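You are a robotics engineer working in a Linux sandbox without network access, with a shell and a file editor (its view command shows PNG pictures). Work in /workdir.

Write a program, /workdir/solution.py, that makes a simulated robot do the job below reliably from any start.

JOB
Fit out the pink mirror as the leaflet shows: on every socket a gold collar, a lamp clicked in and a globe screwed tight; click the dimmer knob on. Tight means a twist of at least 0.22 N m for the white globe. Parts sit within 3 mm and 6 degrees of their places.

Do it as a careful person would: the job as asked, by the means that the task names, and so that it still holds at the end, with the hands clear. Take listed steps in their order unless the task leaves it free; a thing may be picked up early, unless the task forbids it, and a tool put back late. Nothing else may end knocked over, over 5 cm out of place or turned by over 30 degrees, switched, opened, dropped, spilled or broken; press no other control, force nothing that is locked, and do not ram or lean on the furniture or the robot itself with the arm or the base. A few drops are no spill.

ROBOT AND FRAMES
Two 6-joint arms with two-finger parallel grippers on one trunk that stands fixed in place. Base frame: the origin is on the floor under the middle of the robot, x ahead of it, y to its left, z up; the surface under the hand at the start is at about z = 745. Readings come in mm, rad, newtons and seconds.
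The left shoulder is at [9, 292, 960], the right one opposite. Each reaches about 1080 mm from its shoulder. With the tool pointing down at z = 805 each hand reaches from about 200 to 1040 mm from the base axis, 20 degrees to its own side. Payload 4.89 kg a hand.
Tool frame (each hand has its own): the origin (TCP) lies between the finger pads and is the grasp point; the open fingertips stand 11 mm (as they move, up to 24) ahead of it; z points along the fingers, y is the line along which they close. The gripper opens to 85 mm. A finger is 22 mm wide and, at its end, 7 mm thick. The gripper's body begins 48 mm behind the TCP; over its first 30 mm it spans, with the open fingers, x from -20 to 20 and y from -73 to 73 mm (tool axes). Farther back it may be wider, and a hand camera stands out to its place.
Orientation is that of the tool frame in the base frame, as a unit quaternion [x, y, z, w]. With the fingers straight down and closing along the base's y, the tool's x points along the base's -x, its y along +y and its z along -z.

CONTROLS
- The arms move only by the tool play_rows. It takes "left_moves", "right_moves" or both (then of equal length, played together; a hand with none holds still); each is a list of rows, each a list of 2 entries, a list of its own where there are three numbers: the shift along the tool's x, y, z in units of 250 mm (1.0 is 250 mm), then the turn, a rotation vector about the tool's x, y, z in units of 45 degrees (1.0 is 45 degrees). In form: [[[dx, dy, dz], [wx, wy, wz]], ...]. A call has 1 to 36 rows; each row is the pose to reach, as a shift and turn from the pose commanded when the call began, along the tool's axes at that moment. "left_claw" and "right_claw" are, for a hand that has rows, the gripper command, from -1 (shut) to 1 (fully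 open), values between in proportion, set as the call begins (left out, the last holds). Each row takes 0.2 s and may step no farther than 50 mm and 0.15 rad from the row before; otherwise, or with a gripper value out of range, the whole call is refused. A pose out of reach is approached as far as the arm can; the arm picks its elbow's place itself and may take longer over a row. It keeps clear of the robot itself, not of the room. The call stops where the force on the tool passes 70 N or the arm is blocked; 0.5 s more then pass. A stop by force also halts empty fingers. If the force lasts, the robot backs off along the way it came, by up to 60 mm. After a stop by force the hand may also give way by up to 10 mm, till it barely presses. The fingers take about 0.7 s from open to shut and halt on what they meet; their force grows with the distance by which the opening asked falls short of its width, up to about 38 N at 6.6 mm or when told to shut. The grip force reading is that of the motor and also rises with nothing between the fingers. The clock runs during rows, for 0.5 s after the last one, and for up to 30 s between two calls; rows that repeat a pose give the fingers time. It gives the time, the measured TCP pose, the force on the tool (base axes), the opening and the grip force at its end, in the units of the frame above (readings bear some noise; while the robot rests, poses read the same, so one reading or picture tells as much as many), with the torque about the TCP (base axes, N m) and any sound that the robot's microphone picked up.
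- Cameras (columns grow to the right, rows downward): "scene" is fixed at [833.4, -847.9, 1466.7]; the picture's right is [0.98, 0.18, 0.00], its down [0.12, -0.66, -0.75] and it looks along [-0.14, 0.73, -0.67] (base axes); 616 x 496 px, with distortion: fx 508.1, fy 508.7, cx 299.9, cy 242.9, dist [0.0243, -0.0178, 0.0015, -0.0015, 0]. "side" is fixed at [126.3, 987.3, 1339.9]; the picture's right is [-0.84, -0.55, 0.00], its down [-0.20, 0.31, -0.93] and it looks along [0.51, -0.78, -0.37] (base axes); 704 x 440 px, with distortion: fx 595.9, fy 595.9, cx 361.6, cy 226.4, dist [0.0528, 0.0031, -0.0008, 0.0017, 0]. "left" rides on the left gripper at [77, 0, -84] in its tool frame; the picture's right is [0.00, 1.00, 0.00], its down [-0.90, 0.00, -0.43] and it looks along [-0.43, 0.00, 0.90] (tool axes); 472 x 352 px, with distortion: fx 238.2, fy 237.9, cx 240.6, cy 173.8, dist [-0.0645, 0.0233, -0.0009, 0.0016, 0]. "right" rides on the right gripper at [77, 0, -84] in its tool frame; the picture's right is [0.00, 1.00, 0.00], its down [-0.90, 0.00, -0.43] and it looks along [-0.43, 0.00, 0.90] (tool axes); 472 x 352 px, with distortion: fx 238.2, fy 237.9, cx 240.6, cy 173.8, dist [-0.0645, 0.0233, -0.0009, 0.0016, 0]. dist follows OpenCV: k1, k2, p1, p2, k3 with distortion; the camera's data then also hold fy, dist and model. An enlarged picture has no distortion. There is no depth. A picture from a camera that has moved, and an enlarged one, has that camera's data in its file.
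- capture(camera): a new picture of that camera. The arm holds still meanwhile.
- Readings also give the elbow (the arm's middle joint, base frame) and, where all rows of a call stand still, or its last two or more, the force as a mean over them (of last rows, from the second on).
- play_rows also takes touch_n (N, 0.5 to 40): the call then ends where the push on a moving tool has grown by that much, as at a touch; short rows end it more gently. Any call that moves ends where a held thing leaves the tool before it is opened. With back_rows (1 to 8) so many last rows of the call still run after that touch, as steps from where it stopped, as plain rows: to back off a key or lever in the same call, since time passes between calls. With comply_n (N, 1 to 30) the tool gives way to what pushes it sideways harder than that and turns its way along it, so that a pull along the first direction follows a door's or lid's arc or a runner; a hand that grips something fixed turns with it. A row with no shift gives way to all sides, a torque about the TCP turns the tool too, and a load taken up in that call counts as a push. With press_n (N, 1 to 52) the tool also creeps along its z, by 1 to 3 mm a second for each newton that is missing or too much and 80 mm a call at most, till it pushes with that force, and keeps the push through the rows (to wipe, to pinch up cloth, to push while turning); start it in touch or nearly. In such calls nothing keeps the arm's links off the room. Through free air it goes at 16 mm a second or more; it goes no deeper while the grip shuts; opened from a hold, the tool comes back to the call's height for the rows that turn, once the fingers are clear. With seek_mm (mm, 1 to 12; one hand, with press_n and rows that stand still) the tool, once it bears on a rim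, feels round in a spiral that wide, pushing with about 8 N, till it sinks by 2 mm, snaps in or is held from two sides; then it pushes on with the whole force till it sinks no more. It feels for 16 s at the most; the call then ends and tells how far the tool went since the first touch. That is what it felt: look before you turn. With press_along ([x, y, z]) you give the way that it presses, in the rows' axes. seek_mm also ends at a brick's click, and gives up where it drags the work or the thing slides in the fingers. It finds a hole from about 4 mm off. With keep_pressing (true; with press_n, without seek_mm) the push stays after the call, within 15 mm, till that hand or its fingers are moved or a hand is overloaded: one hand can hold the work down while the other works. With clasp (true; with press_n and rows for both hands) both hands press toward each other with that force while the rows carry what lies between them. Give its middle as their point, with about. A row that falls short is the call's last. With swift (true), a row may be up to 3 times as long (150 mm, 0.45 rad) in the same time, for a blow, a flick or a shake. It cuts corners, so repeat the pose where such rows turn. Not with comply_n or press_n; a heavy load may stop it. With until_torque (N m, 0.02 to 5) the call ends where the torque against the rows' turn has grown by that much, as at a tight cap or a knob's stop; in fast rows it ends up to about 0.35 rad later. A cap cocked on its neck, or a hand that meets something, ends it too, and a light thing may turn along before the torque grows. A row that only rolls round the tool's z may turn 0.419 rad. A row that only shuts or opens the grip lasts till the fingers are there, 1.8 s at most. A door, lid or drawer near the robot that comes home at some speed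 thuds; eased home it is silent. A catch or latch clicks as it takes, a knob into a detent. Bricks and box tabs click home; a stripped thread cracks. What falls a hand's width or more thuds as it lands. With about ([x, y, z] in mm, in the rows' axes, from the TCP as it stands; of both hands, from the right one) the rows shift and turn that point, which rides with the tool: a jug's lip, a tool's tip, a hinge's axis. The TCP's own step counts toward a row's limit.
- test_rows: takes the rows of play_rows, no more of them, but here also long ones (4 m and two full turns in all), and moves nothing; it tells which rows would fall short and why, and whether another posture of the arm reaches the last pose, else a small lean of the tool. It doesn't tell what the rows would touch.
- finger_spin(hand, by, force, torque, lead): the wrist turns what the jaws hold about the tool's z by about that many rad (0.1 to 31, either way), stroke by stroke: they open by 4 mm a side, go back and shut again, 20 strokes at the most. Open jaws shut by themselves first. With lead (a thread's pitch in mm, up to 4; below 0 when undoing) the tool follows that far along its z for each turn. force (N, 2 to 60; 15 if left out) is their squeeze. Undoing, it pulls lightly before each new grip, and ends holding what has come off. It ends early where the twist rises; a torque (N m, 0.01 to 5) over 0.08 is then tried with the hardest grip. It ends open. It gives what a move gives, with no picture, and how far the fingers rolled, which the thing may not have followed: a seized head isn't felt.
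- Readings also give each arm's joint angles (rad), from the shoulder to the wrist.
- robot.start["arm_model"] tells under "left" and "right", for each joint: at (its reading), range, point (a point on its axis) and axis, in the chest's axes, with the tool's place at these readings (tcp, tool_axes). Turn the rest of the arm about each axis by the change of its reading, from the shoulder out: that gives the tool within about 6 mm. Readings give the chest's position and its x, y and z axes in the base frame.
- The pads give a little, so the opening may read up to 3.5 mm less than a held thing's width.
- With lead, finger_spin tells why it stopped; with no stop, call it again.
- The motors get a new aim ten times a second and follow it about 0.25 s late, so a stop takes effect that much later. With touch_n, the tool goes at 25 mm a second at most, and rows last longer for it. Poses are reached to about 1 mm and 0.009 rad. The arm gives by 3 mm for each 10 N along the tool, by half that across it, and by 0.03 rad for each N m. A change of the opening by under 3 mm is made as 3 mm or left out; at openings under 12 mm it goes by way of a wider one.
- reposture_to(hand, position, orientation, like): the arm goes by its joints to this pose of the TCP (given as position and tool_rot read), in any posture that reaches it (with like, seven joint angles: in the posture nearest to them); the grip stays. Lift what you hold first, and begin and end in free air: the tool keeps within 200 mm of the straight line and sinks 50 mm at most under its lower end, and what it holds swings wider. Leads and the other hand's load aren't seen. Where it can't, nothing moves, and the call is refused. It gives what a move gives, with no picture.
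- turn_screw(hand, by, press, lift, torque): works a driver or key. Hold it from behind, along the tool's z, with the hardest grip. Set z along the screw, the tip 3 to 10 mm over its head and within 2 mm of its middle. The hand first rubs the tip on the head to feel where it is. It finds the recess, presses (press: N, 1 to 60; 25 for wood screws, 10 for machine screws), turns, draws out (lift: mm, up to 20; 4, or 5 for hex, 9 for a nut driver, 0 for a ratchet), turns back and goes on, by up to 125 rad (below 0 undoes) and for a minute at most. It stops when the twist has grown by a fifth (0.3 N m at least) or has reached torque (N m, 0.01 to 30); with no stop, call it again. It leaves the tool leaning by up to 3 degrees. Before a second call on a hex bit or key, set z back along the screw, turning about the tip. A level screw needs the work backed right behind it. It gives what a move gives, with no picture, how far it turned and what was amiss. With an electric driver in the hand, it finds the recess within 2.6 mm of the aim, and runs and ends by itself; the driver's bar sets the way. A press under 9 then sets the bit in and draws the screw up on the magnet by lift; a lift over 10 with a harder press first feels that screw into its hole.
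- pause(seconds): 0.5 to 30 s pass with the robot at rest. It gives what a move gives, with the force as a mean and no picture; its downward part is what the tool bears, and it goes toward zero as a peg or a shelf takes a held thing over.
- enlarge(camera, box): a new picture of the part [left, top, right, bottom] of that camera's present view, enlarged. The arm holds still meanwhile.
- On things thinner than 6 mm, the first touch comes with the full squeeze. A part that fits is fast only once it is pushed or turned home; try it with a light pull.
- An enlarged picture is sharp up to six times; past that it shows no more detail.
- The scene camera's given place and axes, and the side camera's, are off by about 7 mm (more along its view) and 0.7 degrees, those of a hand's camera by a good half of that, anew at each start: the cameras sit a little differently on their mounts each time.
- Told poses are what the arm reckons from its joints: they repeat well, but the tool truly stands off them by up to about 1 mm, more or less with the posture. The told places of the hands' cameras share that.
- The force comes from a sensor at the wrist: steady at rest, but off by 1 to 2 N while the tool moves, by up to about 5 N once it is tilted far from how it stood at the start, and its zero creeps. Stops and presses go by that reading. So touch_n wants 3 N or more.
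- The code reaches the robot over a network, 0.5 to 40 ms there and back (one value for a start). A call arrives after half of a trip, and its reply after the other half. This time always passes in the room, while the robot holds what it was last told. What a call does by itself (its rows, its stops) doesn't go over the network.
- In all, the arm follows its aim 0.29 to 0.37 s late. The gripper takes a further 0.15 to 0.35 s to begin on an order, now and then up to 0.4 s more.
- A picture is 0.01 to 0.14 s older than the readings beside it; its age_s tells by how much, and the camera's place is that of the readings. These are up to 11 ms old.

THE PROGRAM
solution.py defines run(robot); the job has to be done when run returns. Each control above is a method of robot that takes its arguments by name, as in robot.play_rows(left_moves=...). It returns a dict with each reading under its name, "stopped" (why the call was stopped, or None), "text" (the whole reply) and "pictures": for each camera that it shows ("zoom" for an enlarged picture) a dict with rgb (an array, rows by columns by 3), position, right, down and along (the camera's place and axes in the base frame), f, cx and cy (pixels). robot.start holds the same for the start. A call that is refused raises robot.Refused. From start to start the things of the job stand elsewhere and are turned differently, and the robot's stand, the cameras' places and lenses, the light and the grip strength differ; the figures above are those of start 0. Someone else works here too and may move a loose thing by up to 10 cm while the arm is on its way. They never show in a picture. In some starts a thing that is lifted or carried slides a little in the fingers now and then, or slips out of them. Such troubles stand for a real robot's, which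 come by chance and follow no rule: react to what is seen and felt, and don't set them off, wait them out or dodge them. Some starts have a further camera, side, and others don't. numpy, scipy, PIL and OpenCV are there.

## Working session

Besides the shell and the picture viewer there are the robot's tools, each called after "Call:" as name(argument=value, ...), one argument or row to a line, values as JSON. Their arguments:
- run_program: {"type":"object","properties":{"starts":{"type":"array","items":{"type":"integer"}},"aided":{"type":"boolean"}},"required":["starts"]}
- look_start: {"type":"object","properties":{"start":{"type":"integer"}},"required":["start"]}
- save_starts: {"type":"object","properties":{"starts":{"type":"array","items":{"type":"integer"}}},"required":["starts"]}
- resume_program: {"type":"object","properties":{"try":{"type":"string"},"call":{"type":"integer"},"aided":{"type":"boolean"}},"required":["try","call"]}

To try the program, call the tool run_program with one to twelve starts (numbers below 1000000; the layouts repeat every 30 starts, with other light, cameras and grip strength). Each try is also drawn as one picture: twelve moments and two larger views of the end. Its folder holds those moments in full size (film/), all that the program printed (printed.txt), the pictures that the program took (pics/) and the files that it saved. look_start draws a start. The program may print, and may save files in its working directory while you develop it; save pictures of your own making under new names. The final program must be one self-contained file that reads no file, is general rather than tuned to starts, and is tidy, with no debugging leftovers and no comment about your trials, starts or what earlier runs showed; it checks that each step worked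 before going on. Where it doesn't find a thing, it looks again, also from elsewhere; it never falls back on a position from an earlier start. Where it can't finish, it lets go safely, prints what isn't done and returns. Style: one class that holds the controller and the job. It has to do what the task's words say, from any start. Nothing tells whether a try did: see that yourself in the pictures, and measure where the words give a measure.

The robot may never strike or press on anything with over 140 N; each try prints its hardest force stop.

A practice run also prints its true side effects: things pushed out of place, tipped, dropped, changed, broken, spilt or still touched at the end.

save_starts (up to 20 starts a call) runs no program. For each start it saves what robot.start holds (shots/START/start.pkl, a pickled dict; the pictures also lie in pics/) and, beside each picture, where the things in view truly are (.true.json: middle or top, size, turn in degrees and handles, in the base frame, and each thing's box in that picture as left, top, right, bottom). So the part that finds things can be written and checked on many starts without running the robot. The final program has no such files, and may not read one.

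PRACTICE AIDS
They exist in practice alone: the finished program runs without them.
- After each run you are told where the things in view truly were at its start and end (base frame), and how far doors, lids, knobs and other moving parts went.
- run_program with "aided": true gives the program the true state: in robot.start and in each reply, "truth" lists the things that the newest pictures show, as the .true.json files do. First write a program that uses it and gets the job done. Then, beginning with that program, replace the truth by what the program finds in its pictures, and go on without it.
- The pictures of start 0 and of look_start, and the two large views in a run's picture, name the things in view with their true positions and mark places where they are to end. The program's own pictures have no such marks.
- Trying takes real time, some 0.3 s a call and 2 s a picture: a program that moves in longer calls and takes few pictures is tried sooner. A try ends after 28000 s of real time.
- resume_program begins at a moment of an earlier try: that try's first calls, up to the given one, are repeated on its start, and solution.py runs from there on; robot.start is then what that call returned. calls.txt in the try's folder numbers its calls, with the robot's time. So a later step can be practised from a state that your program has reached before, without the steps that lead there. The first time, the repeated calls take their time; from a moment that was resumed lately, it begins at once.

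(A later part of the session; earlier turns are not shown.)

```bash
cd /workdir; ls; wc -l src/*.py; cat src/a_head.py
```

```text
__pycache__
base_explore.py
build.py
dv.py
ed.py
fix0_left.npy
fix0_right.npy
gb.pkl
lg.sh
mont.py
pics
runs
shots
solution.py
src
st.py
start0
t_all.py
t_det.py
t_det0.py
t_mock.py
t_park.py
t_pick.py
t_plan.py
t_show.py
t_snap.py
t_tint.py
tr.py
v
x_base.py
x_cal.py
x_exp.py
x_m1.py
x_vis.py
  517 src/a_head.py
  471 src/b_job.py
  557 src/b_work.py
    4 src/c_run.py
   24 src/d_a.py
    2 src/d_full.py
   23 src/d_survey.py
   87 src/dev.py
 1685 total
"""Fit out the pink vanity mirror: six collars, six lamps, six globes, then the knob.

Things are found by fitting their known outlines to pictures from the hand cameras. A part that
stands is picked from above and fitted by the same hand. One that lies is picked by one hand and
passed to the other, which then holds it along its axis. One that is out of reach, or lies
awkwardly, is first set down on a free spot. Lengths are in mm and angles in rad.
"""
from functools import lru_cache
from types import SimpleNamespace as Record

import cv2
import numpy as np
from scipy import ndimage
from scipy.optimize import least_squares
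from scipy.spatial.transform import Rotation

HANDS = ("left", "right")
OTHER = {"left": "right", "right": "left"}
SIDE = {"left": 1.0, "right": -1.0}
UP = np.array([0.0, 0.0, 1.0])

# Heights over the top of the mat.
TABLE, FACE, SOCKET_TOP, TRAVEL = -9.0, 30.0, 50.0, 156.0
# In the mirror's axes: the tops of the six sockets and of the dimmer's shaft.
POSTS = np.array([(x, y, SOCKET_TOP) for x in (78, 0, -78) for y in (115, -115)] + [(-85, 0, 42)])
PLACES = {"collar": range(6), "lamp": range(6), "globe": range(6), "knob": [6]}
# The height of each part's origin when it is just clear of its place, and when it is home.
CLEAR = {"collar": 54.0, "lamp": 61.0, "globe": 82.0, "knob": 46.0}
HOME = {"collar": 30.0, "lamp": 50.0, "globe": 39.3, "knob": 31.0}
PITCH = 2.0  # of the globes' thread
TIGHT = 0.35  # N m, safely over the 0.22 that is asked for
WRIST = 2.85  # how far the wrist is rolled to either side
CLASH = 24.0  # a grip that costs more than this would touch something
ELBOW_ROOM = 415.0  # a hand takes nothing that lies nearer than this to the other arm's foot


# ---------------------------------------------------------------- geometry

def unit(v):
    v = np.asarray(v, float)
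    return v / np.maximum(np.linalg.norm(v, axis=-1, keepdims=True), 1e-9)


def rot(vector):
    return Rotation.from_rotvec(vector).as_matrix()


def rotvec(matrix):
    return Rotation.from_matrix(matrix).as_rotvec()


def angle(a, b):
    return np.arccos(np.clip(unit(a) @ unit(b), -1, 1))


def swing(a, b):
    """The shortest rotation vector that takes direction a to direction b."""
    return unit(np.cross(a, b)) * angle(a, b)


def frame(z, x):
    """Axes with this z, and with x as near to the given one as can be."""
    z = unit(z)
    y = unit(np.cross(z, x))
    return np.column_stack([np.cross(y, z), y, z])


def heading(yaw):
    return np.stack([np.cos(yaw), np.sin(yaw), 0 * yaw], -1)


def bearing(v):
    return np.arctan2(v[1], v[0])


def apart(a, b):
    """Distance as seen from above."""
    return np.linalg.norm(np.asarray(a)[..., :2] - np.asarray(b)[..., :2], axis=-1)


def turns(count):
    return np.arange(count) * 2 * np.pi / count


def spin(by):
    return rot(UP * by)


def circle(radius, height, count):
    return heading(turns(count)) * radius + UP * height


def lattice(xs, ys, z=0.0):
    x, y = np.meshgrid(xs, ys, indexing="ij")
    return np.stack([x, y, np.full(x.shape, z)], -1).astype(float)


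def placed(pose, local):
    """A point given in the axes of a pose, in the axes that the pose is given in."""
    return pose.p + local @ pose.R.T


def compose(outer, inner):
    return Record(p=placed(outer, inner.p), R=outer.R @ inner.R)


def relative(outer, pose):
    return Record(p=(pose.p - outer.p) @ outer.R, R=outer.R.T @ pose.R)


def shifted(pose, by):
    return Record(p=pose.p + by, R=pose.R)


def within(points, plate, margin=0.0):
    """Whether the points lie over a rectangular plate (p, R, half sizes)."""
    local = (points - plate.p) @ plate.R
    return (np.abs(local[..., :2]) < plate.half + margin).all(-1)


# ---------------------------------------------------------------- shapes

def rectangle(x0, x1, y0, y1, z):
    corners = [(x0, y0, z), (x1, y0, z), (x1, y1, z), (x0, y1, z)]
    return list(zip(corners, corners[1:] + corners[:1]))


def model(gap, rings=(), drums=(), ball=None, block=None, lines=(), bore=0.0, core=0.0, **facts):
    """A rigid shape round its z axis, with sample points on its edges.

    rings are (height, radius), drums (bottom, top, radius), ball (height, radius), block
    (bottom, top, half length, half width) and lines pairs of end points.
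    """
    lines = list(lines)
    if block:
        low, high, a, b = block
        bottom, top = rectangle(-a, a, -b, b, low), rectangle(-a, a, -b, b, high)
        lines += bottom + top + [(u[0], v[0]) for u, v in zip(bottom, top)]
    points, tangents = [], []
    for height, radius in rings:
        ring = circle(radius, height, int(2 * np.pi * radius / gap))
        points.append(ring)
        tangents.append(unit(np.cross(UP, ring)))
    for start, end in np.array(lines, float):
        count = int(2 * np.linalg.norm(end - start) / gap) + 1
        points.append(start + np.outer((np.arange(count) + 0.5) / count, end - start))
        tangents.append(np.tile(unit(end - start), (count, 1)))
    walls = [(height, radius, side) for low, high, radius in drums
             for height in np.arange(low + gap / 4, high, gap / 2) for side in (1, -1)]
    return Record(points=np.vstack(points), tangents=np.vstack(tangents), drums=drums, ball=ball,
                  walls=np.reshape(walls, (-1, 3)), block=block, bore=bore, core=core, **facts)


def inside(shape, points, slack=0.15):
    x, y, height = np.moveaxis(points, -1, 0)
    radius = np.hypot(x, y)
    hit = np.zeros(height.shape, bool)
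    for low, high, outer in shape.drums:
        hit |= ((height > low + slack) & (height < high - slack) & (radius < outer - slack)
                & (radius >= shape.bore))
    if shape.ball:
        hit |= np.hypot(radius, height - shape.ball[0]) < shape.ball[1] - slack
    if shape.block:
        low, high, a, b = shape.block
        hit |= ((height > low + slack) & (height < high - slack) & (np.abs(x) < a - slack)
                & (np.abs(y) < b - slack))
    return hit


def outline(shape, eyes):
    """Edge points, their tangents and which of them show, for each eye in the shape's axes."""
    height, radius, side = shape.walls.T
    across = np.maximum(np.hypot(eyes[:, :1], eyes[:, 1:2]), radius)
    grazing = heading(np.arctan2(eyes[:, 1:2], eyes[:, :1]) + side * np.arccos(radius / across))
    points = [np.tile(shape.points, (len(eyes), 1, 1)),
              grazing * radius[:, None] + UP * height[:, None]]
    tangents = [np.tile(shape.tangents, (len(eyes), 1, 1)), 0 * grazing + UP]
    if shape.ball:
        centre, radius = UP * shape.ball[0], shape.ball[1]
        sight = eyes[:, None] - centre
        sine = radius / np.linalg.norm(sight, axis=-1, keepdims=True)
        sight = unit(sight)
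        u = unit(np.cross(sight, [0.8, 0.55, 0.25]))
        spokes = np.cos(turns(48))[:, None] * u + np.sin(turns(48))[:, None] * np.cross(sight, u)
        points.append(centre + radius * (spokes * np.sqrt(1 - sine ** 2) + sight * sine))
        tangents.append(np.cross(sight, spokes))
    points = np.concatenate(points, 1)
    steps = np.array([0, 1, 2.5, 5, 8, 12, 18, 26])[:, None]
    sight_lines = points[:, :, None] + unit(eyes[:, None] - points)[:, :, None] * steps
    return points, np.concatenate(tangents, 1), ~inside(shape, sight_lines).any(-1)


# A part's origin is the middle of the face that it sits on. core is the height of the point by
# which it is spotted, spots are points that show its tint, and poses are the ways that it rests
# as (tilt of its axis in degrees, number of headings to try, height of the core). The odd poses
# can only be told from two views.
LAMP_BODY = dict(rings=[(0, 7.5), (10, 7.5), (25.2, 6.8), (27, 5)],
                 drums=[(0, 10, 7.5), (10, 25.2, 6.8)], core=18.0, tint="yellow",
                 spots=circle(4, 23, 6))
SHAPES = {
    "collar": model(3.0, rings=[(9, 20.5), (9, 12.7), (0, 20.5)], drums=[(0, 9, 20.5)], bore=11.5,
                    core=6.0, tint="gold", spots=circle(16.5, 9, 10),
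                    poses=[(0, 1, 6)], odd_poses=[(20, 8, 7)]),
    "lamp": model(2.0, **LAMP_BODY, poses=[(93, 16, 7), (0, 1, 30)],
                  odd_poses=[(120, 12, 7), (65, 12, 12)]),
    "globe": model(3.0, rings=[(0, 15.3), (0, 11.5)], drums=[(0, 15, 15.3)], ball=(30.5, 22.5),
                   core=30.5, tint="white", spots=circle(10, 30.5, 6),
                   poses=[(82, 18, 22), (0, 1, 30.5)], odd_poses=[(112, 12, 20), (62, 12, 24)]),
    "knob": model(2.5, rings=[(0, 12.5), (14.8, 12.5), (15.8, 11.5)], drums=[(0, 14.8, 12.5)],
                  core=8.0, tint="black", spots=circle(7, 8, 6),
                  poses=[(0, 1, 8), (28, 12, 9)], odd_poses=[(90, 12, 12.5)]),
    "holder": model(4.0, block=(0, 12, 9, 11), core=10.0, tint="brown",
                    spots=lattice([-7, 7], [-9, 0, 9], 12).reshape(-1, 3), poses=[(0, 4, 10)], odd_poses=[]),
}
# Close to the fingers, shadows and highlights spoil a part's tint.
UNTINTED = {kind: Record(**dict(vars(shape), tint=None)) for kind, shape in SHAPES.items()}
BLADED_LAMP = model(2.0, **dict(LAMP_BODY, tint=None), block=(-8, 0, 5, 1.4))
SOCKET = model(1.5, rings=[(0, 9.8), (-1, 10.7)], drums=[(-8, -1, 10.7)],
               lines=2 * rectangle(-1.92, 1.92, -5.4, 5.4, 0), tint="white", spots=circle(7.5, 0, 8))
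LAMP_ON_SOCKET = model(2.0, rings=LAMP_BODY["rings"] + [(0, 9.8), (-1, 10.7)],
                       drums=LAMP_BODY["drums"] + [(-8, -1, 10.7)], core=10.0, tint="yellow",
                       spots=LAMP_BODY["spots"])
SHAFT = model(0.8, rings=[(0, 2), (-1, 3)], drums=[(-11, -1, 3)], tint=None)
GLASS = model(12.0, lines=rectangle(-58, 100, -82, 82, FACE + 2), tint=None)


def skin(shape):
    """Points all over a shape's surface."""
    drums, parts = list(shape.drums), []
    if shape.ball:
        centre, radius = shape.ball
        drums += [(centre + radius * np.cos(a), centre + radius * np.cos(a), radius * np.sin(a))
                  for a in np.arange(0.05, np.pi, 1.2 / radius)]
    for low, high, radius in drums:
        parts += [circle(radius, height, int(6 * radius) + 1) for height in np.arange(low, high + 0.5)]
        parts += [circle(r, height, int(6 * r) + 1) for height in (low, high) if high > low
                  for r in np.arange(shape.bore, radius)]
    if shape.block:
        _, high, a, b = shape.block
        parts.append(lattice(np.arange(-a, a + 0.5), np.arange(-b, b + 0.5), high).reshape(-1, 3))
    return np.vstack(parts)


SKINS = {kind: skin(shape) for kind, shape in SHAPES.items()}
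SKINS["lamp"] = np.vstack([SKINS["lamp"]] + [circle(4, -height, 20) for height in range(9)])
STUMP = skin(Record(drums=[(-1, 0, 11)], bore=0, ball=None, block=None))
STANDING = {"collar": 0.1, "lamp": 0.4, "knob": 0.15}  # seen tilts that mean upright
RADIUS = {"collar": 20.5, "lamp": 7.5, "globe": 22.5, "knob": 12.5, "holder": 10.0}


# ---------------------------------------------------------------- grips

def fingertip(width):
    """How far the fingertips stand ahead of the TCP at this opening."""
    return np.interp(width, [15, 30, 45, 60, 85], [24.3, 23.6, 22.1, 19.0, 10.9])


def finger_corners(width, side):
    profile = ((-0.7, 0.5), (8, 0.5), (15, -6), (-0.7, -50), (15, -50))
    return np.array([(x, side * (width / 2 + y), fingertip(width) + z)
                     for x in (-11.5, 11.5) for y, z in profile])


@lru_cache(maxsize=None)
def hand_outline(width, opening):
    """Points on the side of the hand that leads, as it shuts from an opening to a width."""
    tip, pad = fingertip(width), np.linspace(-11, 11, 7)
    finger = [lattice(pad, np.linspace(width / 2 + 1, opening / 2 + 7.5, 6), tip),
              lattice(pad, opening / 2 + np.array([4, 10.5, 14]), fingertip(opening) - 5),
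              lattice([-11, 11], opening / 2 + np.array([0, 7, 14]), tip - 20),
              lattice([-14, 0, 14], opening / 2 + np.array([18, 25, 33]), tip - 40),
              lattice([-20, 0, 20], [0, 20, 40, 60, 73], -48),
              lattice([-58, 60, 80, 105], [0, 24], -60),
              lattice([-60, 0, 60], [0, 60], -150)]
    half = np.vstack([points.reshape(-1, 3) for points in finger])
    return np.vstack([half, half * [1, -1, 1]])


def ways_to_grip(kind, axis):
    """Every grip worth weighing for a part whose axis points this way.

    A grip's use is "fit" if the part can go onto the mirror as held, "pass" if the other hand can
    take it over along its axis, and "shift" if it only serves to move the part elsewhere. Its
    offset leads from the part's origin to the TCP.
    """
    grips = []

    def add(use, R, point, width, depths, cost):
        lean = np.degrees(angle(R[:, 2], -UP))
        for shallower, depth in enumerate(depths):
            for play, tightness in ((13, 0), (6, 2)):
                grips.append(Record(use=use, R=R, width=width, opening=width + play,
                                    offset=point + R[:, 2] * (depth - fingertip(width)),
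                                    cost=cost + 0.06 * lean + 1.5 * shallower + tightness))

    leans = [rot([0, lean, 0]) for lean in np.radians([0, 12, -12, 24, -24, 36, -36])]
    if axis[2] > 0.75:
        width, depths = {"collar": (41, (-1.3, -3, -4.5)), "knob": (25, (-3, -6, -9)),
                         "lamp": (13.5, (-13,)), "globe": (44, (-17.8,))}[kind]
        for direction in heading(turns(24)):
            add("fit", frame(-axis, direction), 0 * axis, width, depths, 0)
            for lean in leans[:5]:
                R = frame(-UP, direction) @ lean
                if abs(R[:, 1] @ axis) < 0.15 and kind != "lamp":
                    add("shift", R, axis * max(0, -depths[0] - 3), width,
                        [depth + max(0, -depths[0] - 3) for depth in depths], 1)
        return grips
    width, depths, heights, skews = {
        "collar": (41, (8, 4), (4.5,), (0,)), "knob": (25, (10, 6), (-5, 8), (0,)),
        "lamp": (15, (6.2, 4.2, 2.2), (0, 6, 12, 20, 27, -5), (0, 10, -10)),
        "globe": (44, (14, 9, 5), (30.5,), (0, 12, -12, 24, -24, 35, -35))}[kind]
    for skew in skews:
        for way in (-1, 1):
            for lean in leans:
                R = spin(np.radians(skew)) @ frame(-UP, way * axis) @ lean
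                spread = np.degrees(angle(R[:, 2], -axis))
                for height in heights:
                    passes = way < 0 and height == heights[0] and 80 < spread < 122 and abs(skew) < 30
                    add("pass" if passes and kind != "collar" else "shift", R, axis * height, width,
                        depths, 0.06 * abs(skew) + 0.08 * abs(spread - 94))
    if kind == "lamp" and abs(axis[2]) < 0.3:
        for way in (-1, 1):
            R = frame(-UP, way * np.cross(UP, axis))
            for aside in (0, 6, -6):
                add("shift", R, axis * 9.5 + R[:, 0] * aside, 35, depths[:2], 3 + abs(aside) / 6)
    return grips


# ---------------------------------------------------------------- pictures

def place_camera(picture, mount):
    """The camera of a picture, corrected for how it sits on its mount (shift and turn)."""
    u, _, vt = np.linalg.svd(np.column_stack([picture[k] for k in ("right", "down", "along")]))
    return Record(eye=np.asarray(picture["position"]) + u @ vt @ mount[:3],
                  axes=u @ vt @ rot(mount[3:]), focus=picture["f"],
                  centre=np.array([picture["cx"], picture["cy"]]), picture=picture)


def table_colour(picture):
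    """The colour of the plain, light surfaces that fill most of a wide picture."""
    rgb = picture["rgb"].reshape(-1, 3) + 1.0
    light = rgb[rgb.sum(1) > np.median(rgb.sum(1))]
    return np.median(light / light[:, 1:2], 0) * np.median(light[:, 1])


def develop(view, white):
    """Add to a view the masks of its tints and its edge field (doubled-angle gradient)."""
    blur = np.interp(view.focus, [400, 1400], [0.9, 1.3])
    rgb = cv2.GaussianBlur((view.picture["rgb"] / white).astype(np.float32), (0, 0), blur)
    total = rgb.sum(-1) + 0.1
    red, yellow = (rgb[..., 0] - rgb[..., 1]) / total, (rgb[..., 1] - rgb[..., 2]) / total
    grey = (np.abs(red) < 0.04) & (np.abs(yellow) < 0.045)
    view.tints = {name: mask.astype(np.float32) for name, mask in dict(
        gold=(yellow > 0.12) | ((yellow > 0.04) & (total > 3.8)), yellow=yellow > 0.19,
        brown=(yellow > 0.04) & (yellow < 0.15) & (red > 0.03) & (total < 3.8),
        pink=(red > 0.05) & (yellow < 0.03), blue=red + yellow < -0.08,
        white=grey & (total > 1.2), black=(red + yellow > -0.1) & (yellow < 0.05) & (red < 0.04) & (total < 1.7),
    ).items()}
    gx, gy = (cv2.Sobel(np.sqrt(rgb), cv2.CV_32F, *order) for order in ((1, 0), (0, 1)))
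    noise = 8 * np.median((gx * gx + gy * gy).sum(-1)) + 0.003
    view.edges = np.dstack([(gx * gx - gy * gy).sum(-1), (2 * gx * gy).sum(-1)]) / noise
    view.size = np.array(rgb.shape[1::-1])
    view.clear = np.pad(np.ones(view.size[::-1] - 6, np.uint8), 3)
    return view


def project(view, points):
    local = (points - view.eye) @ view.axes
    return local[..., :2] / np.maximum(local[..., 2:], 1.0) * view.focus + view.centre


def sample(image, pixels, kind=cv2.INTER_LINEAR):
    grid = pixels.reshape(len(pixels), -1, 2).astype(np.float32)
    return cv2.remap(image, grid, None, kind).reshape(pixels.shape[:-1] + image.shape[2:])


def shows(view, points):
    """Whether the points lie in the picture and are not masked out."""
    return sample(view.clear, project(view, points), cv2.INTER_NEAREST) > 0


def mask_out(view, corners):
    """Rule out the part of a view that the body with these corners covers."""
    if ((corners - view.eye) @ view.axes[:, 2] > 20).all():
        cv2.fillConvexPoly(view.clear, cv2.convexHull(project(view, corners).astype(np.int32)), 0)


def edge_evidence(view, pixels, along, kind=cv2.INTER_LINEAR):
    """0 to 1: how clearly an edge runs through the pixels in the direction along."""
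    field = sample(view.edges, pixels, kind)
    x, y = np.moveaxis(unit(along), -1, 0)
    energy = 2 * (field[..., 0] * (y * y - x * x) - field[..., 1] * 2 * x * y)
    energy = np.maximum(energy - np.hypot(field[..., 0], field[..., 1]), 0)
    return energy / (energy + 1)


def roundness(view, centres, radius):
    """How much of the outline of a ball at each centre the picture shows."""
    sight = unit(centres - view.eye)[:, :, None]
    u = unit(np.cross(sight, [1, 0, 0]))
    spokes = np.cos(turns(20))[:, None] * u + np.sin(turns(20))[:, None] * np.cross(sight, u)
    rim = centres[:, :, None] + spokes * radius
    along = project(view, rim + np.cross(sight, spokes)) - project(view, rim)
    return np.max([edge_evidence(view, project(view, rim + spokes * slack), along)
                   for slack in (-1.2, 0, 1.2)], 0).mean(-1)


FLAT = (0.02, 0.02, 1e4, 1e7, 1e7, 2)  # a hold that keeps a thing level and at its height


def fit(shape, views, p, R, reaches, hold=(0.02, 0.02, 0.02, 2, 2, 2)):
    """Pull guessed poses onto the pictures' edges and return the best, with its quality (0 to 1).

    reaches are the search widths of the rounds; hold is how stiffly each guess keeps its place
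    along and about x, y and z.
    """
    p, R = np.reshape(p, (-1, 3)), np.reshape(R, (-1, 3, 3))
    moved = np.zeros((len(p), 6))
    for reach in reaches:
        pixel = min(np.linalg.norm(p[0] - view.eye) / view.focus for view in views)
        reach = max(reach, 2 * pixel)
        steps = np.linspace(-reach, reach, 2 * int(np.clip(reach / pixel, 7, 20)) + 1)
        jacobian, peaks, seen = [], [], []
        for view in views:
            local, tangent, visible = outline(shape, np.einsum("bij,bi->bj", R, view.eye - p))
            arm, tangent = local @ R.transpose(0, 2, 1), tangent @ R.transpose(0, 2, 1)
            points = arm + p[:, None]
            normal = unit(np.cross(tangent, points - view.eye))
            pixels = project(view, points)[:, :, None]
            along = project(view, points + tangent)[:, :, None] - pixels
            across = project(view, points + normal)[:, :, None] - pixels
            evidence = edge_evidence(view, pixels + across * steps[:, None], along, cv2.INTER_CUBIC)
            middle = evidence[..., 1:-1]
            crest = (middle >= evidence[..., :-2]) & (middle > evidence[..., 2:])
            seen.append(visible & shows(view, points))
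            peaks.append(middle * crest * seen[-1][..., None])
            jacobian.append(np.concatenate([normal, np.cross(arm, normal)], -1))
        jacobian, peaks, seen = (np.concatenate(each, 1) for each in (jacobian, peaks, seen))
        change = np.zeros((len(p), 6, 1))
        for width in (0.6, 0.45, 0.35, 0.3):
            pull = peaks * np.exp(-0.5 * ((steps[1:-1] - jacobian @ change) / (width * reach)) ** 2)
            target = (pull @ steps[1:-1] / (pull.sum(-1) + 1e-6))[..., None]
            weighted = (jacobian * pull.max(-1, keepdims=True)).transpose(0, 2, 1)
            change = np.linalg.solve(weighted @ jacobian + np.diag(hold),
                                     weighted @ target - (moved * hold)[..., None])
        moved = moved + change[..., 0]
        p, R = p + change[:, :3, 0], rot(change[:, 3:, 0]) @ R
        quality = pull.max(-1).sum(1) / np.maximum(seen.sum(1), 20)
        tint = np.ones(len(p))
        if shape.tint:
            spots = p[:, None] + shape.spots @ R.transpose(0, 2, 1)
            tint = mosaic(views, spots, shape.tint).mean(1)
        quality = quality * np.minimum(1, 0.2 + tint)
        best = np.argsort(-(quality - 0.25) * seen.sum(1))[:len(p) // 3 + 1]
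        p, R, moved, quality = p[best], R[best], moved[best], quality[best]
    return Record(p=p[0], R=R[0], quality=quality[0])


def closure(shape, views, pose):
    """How well the weaker sides of a fitted outline show, from 0 to 1."""
    sums, counts = np.zeros(8), np.zeros(8)
    for view in views:
        local, tangent, visible = (each[0] for each in outline(shape, (view.eye - pose.p)[None] @ pose.R))
        points, tangent = placed(pose, local), tangent @ pose.R.T
        pixels, keep = project(view, points), visible & shows(view, points)
        along = project(view, points + tangent) - pixels
        evidence = np.max([edge_evidence(view, pixels + unit(along[:, ::-1] * [1, -1]) * slack, along)
                           for slack in (-1, 0, 1)], 0)
        sectors = (bearing((pixels - project(view, placed(pose, UP * shape.core))).T) * 4 / np.pi % 8).astype(int)
        sums += np.bincount(sectors[keep], evidence[keep], 8)
        counts += np.bincount(sectors[keep], minlength=8)
    return np.sort(sums / np.maximum(counts, 1))[1:5].mean()


def scatter(pose, shifts, rotations=((0, 0, 0),)):
    """Guesses round a pose: every shift with every turn."""
    return (np.repeat(pose.p + np.reshape(shifts, (-1, 3)), len(rotations), 0),
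            np.tile(rot(rotations) @ pose.R, (np.size(shifts) // 3, 1, 1)))


def square(half, count):
    return lattice(*[np.linspace(-half, half, count)] * 2)


def mosaic(views, ground, tint):
    """The share of the views in which each point of the ground has this tint."""
    return (sum(sample(view.tints[tint], project(view, ground)) * shows(view, ground) for view in views)
            / np.maximum(sum(shows(view, ground) for view in views), 1)).astype(np.float32)


def guesses(shape, poses, locate):
    """Guesses for these ways to rest; locate gives the core's place from its height."""
    places, axes = [], []
    for tilt, count, height in poses:
        for yaw in turns(count) / (2 if shape.block else 1):
            axes.append(spin(yaw) @ rot([0, np.radians(tilt), 0]))
            places.append(locate(height) - axes[-1][:, 2] * shape.core)
    return np.array(places), np.array(axes)


def spot(kind, view, ground, step):
    """Points of a lattice over the ground at which a thing of this kind seems to lie."""
    shape = SHAPES[kind]
    points = ground + UP * shape.poses[0][2]
    tint = mosaic([view], points, shape.tint)
    radius = apart(lattice(*[np.arange(-12, 13) * step] * 2), UP)
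    inner, outer, needed = {"collar": (12, 20, 0.55), "lamp": (0, 5.5, 0.45), "globe": (0, 16, 0.8),
                            "knob": (0, 10, 0.8), "holder": (0, 9, 0.55)}[kind]
    patch = (radius >= inner) & (radius <= outer)
    response = cv2.filter2D(tint, -1, patch / patch.sum(), borderType=cv2.BORDER_CONSTANT)
    likely = response > needed
    if kind == "globe":
        response = roundness(view, points, shape.ball[1])
        likely &= response > 0.3
    response = ndimage.gaussian_filter(response, 0.6 if kind == "globe" else 1.5)
    peaks = likely & (response == ndimage.maximum_filter(response, int(1.6 * outer / step) | 1))
    return points[peaks][np.argsort(-response[peaks])]
```

```bash
cd /workdir; cat src/b_job.py
```

```text
class MirrorFitter:
    """Drives both arms through the job. A step that goes wrong raises RuntimeError."""

    def __init__(self, robot):
        self.robot = robot
        self.now = dict(robot.start)
        self.arms = {hand: self.read_arm(hand) for hand in HANDS}
        self.aim = {hand: self.pose(hand) for hand in HANDS}
        self.held = {hand: None for hand in HANDS}
        self.level = 745.0 - TABLE
        self.mat = self.mirror = None
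        self.things = []
        self.fitted = {kind: set() for kind in PLACES}
        self.slack_globes = set()
        self.searches = self.mishaps = self.pulls = 0

    # ------------------------------------------------------------ arms

    def read_arm(self, hand):
        """The arm's joints in the base frame, and its camera's place and lens."""
        told, picture = self.now["arm_model"][hand], self.now["pictures"][hand]
        chest = Record(p=np.array(self.now["chest position"]), R=np.array(self.now["chest axes"]).T)
        camera = place_camera(picture, np.zeros(6))
        return Record(rest=np.array(told["at"]), limits=np.array(told["range"]),
                      pivots=placed(chest, np.array(told["point"])),
                      axes=np.array(told["axis"]) @ chest.R.T,
                      tool=compose(chest, Record(p=np.array(told["tcp"]),
                                                 R=np.array(told["tool_axes"]).T)),
                      camera=relative(self.pose(hand), Record(p=camera.eye, R=camera.axes)),
                      sense=np.sign(np.dot(told["axis"][6], told["tool_axes"][2])),
                      lens=camera, mount=np.zeros(6), white=table_colour(picture))

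    def call(self, control, **arguments):
        reply = getattr(self.robot, control)(**arguments)
        self.now.update(reply)
        return reply

    def pose(self, hand):
        return Record(p=np.array(self.now[hand + "_position"], float),
                      R=Rotation.from_quat(self.now[hand + "_tool_rot"]).as_matrix())

    def width(self, hand):
        return self.now[hand + "_width"]

    def outward(self, hand, point):
        """The level direction from the arm's foot to a point."""
        return unit((point - self.arms[hand].pivots[0]) * [1, 1, 0])

    def joints(self, hand, p, R):
        """The joint angles for a pose of the TCP, or None if it lies out of reach."""
        arm = self.arms[hand]
        change = np.zeros(7)
        change[0] = arm.axes[0, 2] * (bearing(p - arm.pivots[0]) - bearing(arm.tool.p - arm.pivots[0]))
        for _ in range(25):
            link, axes, pivots = Record(p=np.zeros(3), R=np.eye(3)), [], []
            for axis, pivot, turn in zip(arm.axes, arm.pivots, rot(arm.axes * change[:, None])):
                axes.append(link.R @ axis)
                pivots.append(placed(link, pivot))
                link = compose(link, Record(p=pivot - turn @ pivot, R=turn))
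            tool, axes = compose(link, arm.tool), np.array(axes[:6])
            error = np.r_[(p - tool.p) / 300, R[:, 2] - tool.R[:, 2]]
            if np.linalg.norm(error) < 2e-3:
                q = arm.rest + change
                roll = rotvec(tool.R.T @ R)[2] * arm.sense
                q[6] = (q[6] + roll + np.pi) % (2 * np.pi) - np.pi
                room = np.minimum(q - arm.limits[:, 0], arm.limits[:, 1] - q)
                return q if q[3] > 0.17 and room.min() >= 0 and room[6] > 0.06 else None
            jacobian = np.hstack([np.cross(axes, tool.p - pivots[:6]) / 300, np.cross(axes, tool.R[:, 2])])
            step = np.linalg.solve(jacobian @ jacobian.T + 1e-3 * np.eye(6), jacobian @ error)
            change[:6] += step / max(1, 2 * np.abs(step).max())
        return None

    def reaches(self, hand, p, R):
        return self.joints(hand, p, R) is not None

    def nearest(self, hand, p, R):
        """This pose, drawn toward the arm's foot as far as its reach demands."""
        for back in (0, 4, 8, 14, 20, 26, 33, 42, 60, 90, 130, 180):
            if self.reaches(hand, p - self.outward(hand, p) * back, R):
                return Record(p=p - self.outward(hand, p) * back, R=R)
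        return Record(p=p, R=R)

    def downward(self, hand, point, yaw=0.0):
        """Fingers down, with the camera toward the arm's foot or turned from there by yaw."""
        return frame(-UP, -spin(yaw) @ self.outward(hand, point))

    def play(self, hand, poses, opening=None, **options):
        """Send the tool through these poses, one row each, and return the last reply."""
        if opening is not None:
            options[hand + "_claw"] = float(np.clip(opening / 42.5 - 1, -1, 1))
        while poses:
            rows, turned, last = [], 0.0, self.aim[hand]
            for pose in poses[:36]:
                turned += np.linalg.norm(rotvec(last.R.T @ pose.R))
                if turned > 3.05:
                    break
                row, last = relative(self.aim[hand], pose), pose
                rows.append([(row.p / 250).tolist(), (rotvec(row.R) * 4 / np.pi).tolist()])
            reply = self.call("play_rows", **{hand + "_moves": rows}, **options)
            poses, self.aim[hand] = poses[len(rows):], last
            if reply["stopped"]:
                self.aim[hand] = self.pose(hand)
                break
        return reply

    def move(self, hand, *goals, opening=None, rest=0):
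        """Go through free air in straight legs, rolling the way that the wrist allows."""
        off = relative(self.aim[hand], self.pose(hand))
        if np.linalg.norm(off.p) > 3 or np.linalg.norm(rotvec(off.R)) > 0.02:
            self.aim[hand] = self.pose(hand)
        last, wrist, poses = self.aim[hand], self.now[hand + "_joint angles"][6], []
        sense = self.arms[hand].sense
        for goal in goals:
            tilt = swing(last.R[:, 2], goal.R[:, 2])
            roll = rotvec((rot(tilt) @ last.R).T @ goal.R)[2]
            q = self.joints(hand, goal.p, goal.R)
            if q is not None:
                roll += 2 * np.pi * round((sense * (q[6] - wrist) - roll) / (2 * np.pi))
                wrist = q[6]
            count = int(max(np.linalg.norm(goal.p - last.p) / 48,
                            np.hypot(roll, np.linalg.norm(tilt)) / 0.145)) + 1
            poses += [Record(p=last.p + (goal.p - last.p) * u, R=rot(tilt * u) @ last.R @ spin(roll * u))
                      for u in np.arange(1, count + 1) / count]
            last = goal
        reply = self.play(hand, poses + poses[-1:] * rest, opening)
        if reply["stopped"]:
            raise RuntimeError(f"the {hand} hand was stopped: {reply['stopped']}")
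        if np.linalg.norm(self.pose(hand).p - last.p) > 15:
            raise RuntimeError(f"the {hand} hand fell short of its goal")

    def settle(self, hand, *goals):
        """Go to a pose, then take out the error that the arm is left with if that is large."""
        self.move(hand, *goals, rest=2)
        error = relative(self.pose(hand), goals[-1])
        if np.linalg.norm(error.p[:2]) > 0.9 or np.linalg.norm(rotvec(error.R)) > 0.015:
            self.play(hand, [compose(self.aim[hand], error)] * 2)

    def slide(self, hand, shift, step=15.0, **options):
        """Shift the tool in a straight line, in rows of at most this step."""
        count, start = int(np.linalg.norm(shift) / step) + 1, self.aim[hand]
        return self.play(hand, [Record(p=start.p + shift * k / count, R=start.R)
                                for k in range(1, count + 1)], **options)

    def feel(self, hand, shift, step=2.0):
        """Shift the tool gently until it touches something, and tell whether it did."""
        return bool(self.slide(hand, shift, step, touch_n=5)["stopped"])

    def set_grip(self, hand, opening):
        self.play(hand, [self.aim[hand]], opening)

    def route(self, hand, goal):
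        """Way points to a pose: up, across clear of the leaflet, and down."""
        here, height = self.aim[hand], self.level + TRAVEL
        ends = [shifted(end, UP * max(0, height - end.p[2])) for end in (here, goal)]
        camera_path = np.linspace(ends[0].p, ends[1].p, 12) + UP * 60
        if self.mat and self.in_leaflet(camera_path, 115).any():
            ends[1:1] = [shifted(end, -self.mat.R[:, 0] * max(0, relative(self.mat, end).p[0] - self.mat.half[0]))
                         for end in ends]
        points, last = [], here
        for end in [self.nearest(hand, end.p, end.R) for end in ends]:
            if np.linalg.norm(end.p - last.p) > 1 and np.linalg.norm(end.p - goal.p) > 1:
                points.append(end)
            last = end
        return points + [goal]

    def park(self, hand):
        spot_ = np.array([450.0, 740 * SIDE[hand], self.level + TRAVEL + 50])
        if apart(self.aim[hand].p, spot_) > 20:
            self.move(hand, *self.route(hand, Record(p=spot_, R=self.downward(hand, spot_))))

    def travel(self, hand, goal, opening=None, rest=0):
        """Take one hand to a pose, with the other one out of its way."""
        self.park(OTHER[hand])
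        self.move(hand, *self.route(hand, goal), opening=opening, rest=rest)

    # ------------------------------------------------------------ looking

    def look(self, hand, point=None, half=None):
        """A view from the hand's camera of half mm to either side of a point, or of everything."""
        arm = self.arms[hand]
        size = np.array(arm.lens.picture["rgb"].shape[1::-1])
        box = np.r_[0, 0, size]
        if point is not None:
            camera = compose(self.pose(hand), arm.camera)
            local = (point - camera.p) @ camera.R
            span = size / size[0] * np.clip(half * arm.lens.focus / local[2], size[0] / 12, size[0] / 2)
            middle = np.clip(local[:2] / local[2] * arm.lens.focus + arm.lens.centre, span, size - span)
            box = np.r_[middle - span, middle + span]
        picture = self.robot.enlarge(camera=hand, box=[int(round(edge)) for edge in box])["pictures"]["zoom"]
        view = develop(place_camera(picture, arm.mount), arm.white)
        other = self.pose(OTHER[hand])
        nearer = np.sign((view.eye - other.p) @ other.R[:, 1])
        for owner, side in ((hand, 1), (hand, -1), (OTHER[hand], nearer)):
            mask_out(view, placed(self.pose(owner), finger_corners(self.width(owner), side)))
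        return view

    def look_down(self, hand, point, height, half, yaw=0.0, aside=0.0, back=0.0):
        """Bring the camera to a height over a point and view it."""
        R = self.downward(hand, point, yaw)
        eye = point + R @ [0.21 * height + back, aside, -height]
        self.travel(hand, self.nearest(hand, eye - R @ self.arms[hand].camera.p, R),
                    None if self.held[hand] else 85, rest=2)
        return self.look(hand, point, half)

    def variation(self):
        """A turn that changes with each mishap, so that a second look differs from the first."""
        return (0.0, 0.5, -0.5)[self.mishaps % 3]

    def hand_for(self, point):
        return "left" if point[1] > 0 else "right"

    def floor(self, points, margin=0.0):
        """The height of the table, the mat or the mirror's face under the points."""
        return self.level + np.where(within(points, self.mirror, margin), FACE,
                                     np.where(within(points, self.mat, margin), 0, TABLE))

    def in_leaflet(self, points, margin=0.0):
        """Whether the points lie in or behind the leaflet that leans at the back of the mat."""
        local = (points - self.mat.p) @ self.mat.R
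        depth = local[..., 0] - self.mat.half[0] - 8 + margin
        return (((depth > 0.5 * (local[..., 2] - TABLE)) & (np.abs(local[..., 1]) < 208 + margin))
                | (depth > 190))

    def find_mat(self, views):
        step = 2.0
        ground = lattice(np.arange(250, 1150, step), np.arange(-750, 750, step), self.level)
        blue = ndimage.binary_opening(mosaic(views, ground, "blue") > 0.4, iterations=2)
        labels, count = ndimage.label(blue)
        sizes = np.bincount(labels[blue], minlength=count + 1)
        if sizes.sum() * step ** 2 < 40000:
            raise RuntimeError("the mat is not in view")
        points = ground[sizes[labels] > 0.15 * sizes.max()][:, :2].astype(np.float32)
        centre, sides, degrees = cv2.minAreaRect(points)
        yaw = np.radians(degrees) + (np.pi / 2 if sides[0] > sides[1] else 0)
        self.mat = Record(p=np.r_[centre, self.level], R=spin((yaw + np.pi / 2) % np.pi - np.pi / 2),
                          half=np.sort(sides) / 2 + step / 2)

    def find_mirror(self, views):
        """Match the pink frame over the whole mat, then fit the edge of the glass."""
        step, half = 4.0, np.array([112.5, 145.0])
        ground = self.mat.p + lattice(np.arange(-440, 360, step), np.arange(-480, 480, step), FACE)
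        pink = mosaic(views, ground, "pink") * ~self.in_leaflet(ground - UP * FACE)
        patch, best = square(50 * step, 101), (0, None)
        for yaw in turns(90):
            R = spin(yaw)
            band = (within(patch, Record(p=0 * UP, R=R, half=half))
                    & ~within(patch, Record(p=R[:, 0] * 21, R=R, half=np.array([81, 84]))))
            near = within(patch, Record(p=0 * UP, R=R, half=half + 25))
            match = cv2.matchTemplate(pink, (1.7 * band - 0.7 * near).astype(np.float32), cv2.TM_CCORR)
            row, column = np.unravel_index(match.argmax(), match.shape)
            if match.max() / band.sum() > best[0]:
                best = match.max() / band.sum(), Record(p=ground[row + 50, column + 50] - UP * FACE, R=R)
        if best[0] < 0.35:
            raise RuntimeError("the mirror is not in view")
        glass = fit(GLASS, views, *scatter(best[1], square(7, 3), np.outer([-0.04, 0, 0.04], UP)),
                    (8, 4, 2), FLAT)
        self.mirror = Record(p=glass.p, R=glass.R, half=half)

    def relocate_mirror(self, hand):
        self.find_mirror([self.look_down(hand, self.mirror.p + UP * FACE, 300, 300, aside=aside)
                          for aside in (-50, 50)])
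        self.things = [thing for thing in self.things if not within(thing.core, self.mirror)]

    def post(self, place):
        return Record(p=placed(self.mirror, POSTS[place]), R=self.mirror.R)

    def seat(self, kind, place):
        return Record(p=np.r_[self.post(place).p[:2], self.level + HOME[kind]], R=self.mirror.R)

    def fixtures(self):
        """Points on each of the posts and the parts that have been fitted to them."""
        return ([self.post(place).p + STUMP * (1 if place < 6 else 0.3) for place in range(len(POSTS))]
                + [placed(self.seat(kind, place), SKINS[kind])
                   for kind, places in self.fitted.items() for place in places])

    def get_bearings(self):
        """Find the mat and the mirror from high over the front of the table."""
        for x, lean in ((430, 0.26), (520, 0.1), (380, 0.4)):
            views = []
            for hand in HANDS:
                R = frame([np.sin(lean), 0, -np.cos(lean)], [-1, 0, 0])
                self.move(hand, Record(p=np.array([x, 230 * SIDE[hand], self.level + 330]), R=R), opening=85)
            for hand in HANDS:
                self.arms[hand].white = table_colour(self.look(hand).picture)
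                views.append(self.look(hand))
            try:
                self.find_mat(views)
                self.find_mirror(views)
                return views
            except RuntimeError as trouble:
                print(f"Looking again: {trouble}")
        raise RuntimeError("the mirror was not found")

    def touch_level(self, hand, place):
        """Learn the mat's height, as this arm reckons it, by a touch on the top of a socket."""
        top = self.post(place).p
        self.travel(hand, Record(p=top + UP * (fingertip(0) + 18), R=self.downward(hand, top)), 0)
        touched = self.feel(hand, -UP * 32, 3)
        level = self.pose(hand).p[2] - fingertip(0) - SOCKET_TOP
        self.move(hand, shifted(self.aim[hand], UP * 30))
        if not touched or abs(level - self.level) > 8:
            raise RuntimeError("the socket was not felt where it was seen")
        self.level = self.mat.p[2] = self.mirror.p[2] = level

    def adjust_camera(self, hand, views, doubt):
        """Find the camera's mount and the mirror's place that best explain views of sockets."""
        arm, sightings = self.arms[hand], []
        for place, view in views:
            vars(view).update(vars(place_camera(view.picture, arm.mount)))
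            seen = fit(SOCKET, [view], *scatter(self.post(place), square(doubt, 7)),
                       (doubt / 3, doubt / 6, doubt / 12), FLAT)
            if seen.quality > 0.25:
                sightings.append((place, view.picture, project(view, seen.p)))
        if len(sightings) < 7:
            raise RuntimeError("too few sockets were seen")

        def misses(x):
            mirror, errors = Record(p=self.mirror.p + np.r_[x[6:8], 0], R=spin(x[8]) @ self.mirror.R), []
            for place, picture, pixel in sightings:
                view, top = place_camera(picture, x[:6]), placed(mirror, POSTS[place])
                errors.append((project(view, top) - pixel) * np.linalg.norm(top - view.eye) / view.focus)
            return np.r_[np.ravel(errors), x[:3] / 30, x[3:6] * 15]

        found = least_squares(misses, np.r_[arm.mount, 0, 0, 0], loss="soft_l1", f_scale=0.3,
                              x_scale=[1, 1, 1, 0.005, 0.005, 0.005, 1, 1, 0.005])
        if np.median(np.abs(found.fun)) > 0.5:
            raise RuntimeError("the views of the sockets disagree")
        arm.mount = found.x[:6]
        self.mirror.p = self.mirror.p + np.r_[found.x[6:8], 0]
        self.mirror.R = spin(found.x[8]) @ self.mirror.R

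    def calibrate(self, hand):
        """Work out how the camera sits on its mount from views of the sockets at several turns."""
        arm, views = self.arms[hand], []
        places = sorted(range(6), key=lambda place: apart(self.post(place).p, arm.pivots[0]))[:4]
        middle = np.mean([self.post(place).p for place in places[:2]], 0)
        for yaw, height in ((-1.7, 190), (0, 280), (0, 190), (1.7, 190)):
            R = self.downward(hand, middle, yaw + self.variation())
            self.travel(hand, self.nearest(hand, middle + UP * (height - 84) - R[:, 0] * 10, R), 85, rest=3)
            camera = compose(self.pose(hand), arm.camera)
            for place in places:
                local = relative(camera, self.post(place)).p
                if abs(local[0]) < 0.8 * local[2] and -0.6 < local[1] / local[2] < 0.3:
                    views.append((place, self.look(hand, self.post(place).p, 35)))
        self.adjust_camera(hand, views, 12)
        self.touch_level(hand, places[0])
        self.adjust_camera(hand, views, 4)

    def prepare(self):
        """Find the mirror, calibrate both cameras on it and list the loose things."""
        views = self.get_bearings()
        for hand, view in zip(HANDS, views):
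            self.calibrate(hand)
            vars(view).update(vars(place_camera(view.picture, self.arms[hand].mount)))
        self.find_mat(views)
        for hand, centre in self.patches():
            self.scan(hand, centre)

    def recognise(self, kind, views, eye, point):
        """The pose that best suits a thing of this kind, seen from an eye in line with a point."""
        shape, floor, reaches = SHAPES[kind], self.floor(point), (5, 3, 1.5, 0.8)

        def on_sight_line(height):
            return eye + (point - eye) * (floor + height - eye[2]) / (point - eye)[2]

        def resting(hold):
            return fit(shape, views, *guesses(shape, shape.poses, on_sight_line), reaches, hold)

        if kind == "holder":
            thing = resting(FLAT)
        elif len(views) == 1:
            thing = resting((0.02, 0.02, 1, 2e4, 2e4, 2))
        else:
            poses = shape.poses + shape.odd_poses
            first = fit(shape, views, *guesses(shape, poses, on_sight_line), reaches)
            core = placed(first, UP * shape.core)
            if kind == "globe":
                stands = core[2] > self.floor(core, 10) + 26.5
                poses = [pose for pose in poses if (pose[0] == 0) == stands]
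            thing = fit(shape, views, *guesses(shape, poses, lambda height: core), reaches[1:])
            if kind != "globe" and first.quality > thing.quality + 0.03:
                thing = first
            if kind == "lamp":
                level = resting((0.02, 0.02, 300, 2e4, 2e4, 2))
                thing = level if level.quality > max(0.3, thing.quality - 0.13) else thing
            if len(poses) == 1 or angle(thing.R[:, 2], UP) < STANDING.get(kind, 0):
                thing.p, thing.R = placed(thing, UP * shape.core) - UP * shape.core, np.eye(3)
        thing.kind, thing.core, thing.failures = kind, placed(thing, UP * shape.core), 0
        return thing

    def take_stock(self, views, centre, half):
        """Bring the list of loose things up to date from some views, and return what they show."""
        step, found = 2.0, []
        ground = centre * [1, 1, 0] + lattice(*[np.arange(-half, half, step)] * 2)
        ground[..., 2] = ndimage.gaussian_filter(self.floor(ground), 4)
        for body in self.fixtures():
            for view in views:
                mask_out(view, body[::5])
        for kind in SHAPES:
            tried = []
            for view in views:
                for point in spot(kind, view, ground, step):
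                    if self.in_leaflet(point, 5) or any(apart(point, old) < 0.7 * RADIUS[kind] for old in tried):
                        continue
                    tried.append(point)
                    thing = self.recognise(kind, views, view.eye, point)
                    if (thing.quality > 0.3 and closure(SHAPES[kind], views, thing) > 0.55
                            and self.lies_loose(thing, views)):
                        found.append(thing)
        kept = []
        for thing in sorted(found, key=lambda thing: -thing.quality):
            if not any(self.overlap(thing, other) for other in kept):
                kept.append(thing)
        seen = list(kept)
        for old in self.things:
            same = [thing for thing in seen if self.overlap(thing, old)]
            for thing in same:
                thing.failures = max(thing.failures, old.failures)
            if not same and (old.kind == "holder" or apart(old.core, centre) > 30):
                kept.append(old)
        self.things = kept
        return seen

    def lies_loose(self, thing, views):
        """Whether a find is well in view and rests where a loose thing can."""
        rim = thing.core + circle(RADIUS[thing.kind], 0, 6)
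        lowest = (thing.p + SKINS[thing.kind][::7] @ thing.R.T)[:, 2].min() - self.floor(thing.core, 20)
        return (any(shows(view, rim).sum() >= 5 for view in views) and -50 < lowest < 28
                and thing.core[2] > self.level + TABLE - 3 and not self.in_leaflet(thing.core, 5))

    def overlap(self, a, b):
        if {a.kind, b.kind} == {"lamp", "holder"}:
            return False
        return any(apart(one.core, point) < RADIUS[other.kind] + 2 for one, other in ((a, b), (b, a))
                   for point in (other.core, (other.core + other.p) / 2, other.p))

    def patches(self, shift=0.0):
        """The hands and the middles of the patches in which the table is looked over."""
        back = self.mat.half[0] + shift
        return [(hand, placed(self.mat, np.array([back + x, SIDE[hand] * (y + 1.5 * shift), 0])))
                for hand in HANDS[::-1] for y, xs in ((160, (-390, -190, 0)), (460, (0, -190, -390)))
                for x in xs]

    def scan(self, hand, centre, yaw=0.0):
        self.take_stock([self.look_down(hand, centre, 330, 200, yaw)], centre, 260)

    def loose(self, kind):
        return [thing for thing in self.things if thing.kind == kind]

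    def vacant(self, kind):
        """The places that still lack this kind of part."""
        return [place for place in PLACES[kind] if place not in self.fitted[kind]]

    def search(self, kind, near):
        """Look the table over, outward from a point, until enough parts of a kind are known."""
        self.searches += 1
        shift, yaw = ((0, 0.0), (-95, 0.7), (45, -0.7))[self.searches % 3]
        patches = sorted(self.patches(shift), key=lambda patch: apart(patch[1], near))
        for hand, centre in [(self.hand_for(near), np.r_[near[:2], self.level])] + patches:
            self.scan(hand, centre, yaw)
            if sum(thing.failures < 3 for thing in self.loose(kind)) >= len(self.vacant(kind)):
                return

    def close_up(self, hand, thing):
        """What lies round a thing, as measured in near views. A slender lamp takes a third view."""
        point = np.r_[thing.core[:2], self.floor(thing.core)]
        offsets = [(-45, 0), (45, 0)] + [(0, 70)] * (thing.kind == "lamp")
        views = [self.look_down(hand, point, 245, 105, self.variation(), *offset) for offset in offsets]
        return self.take_stock(views, point, 120)
```

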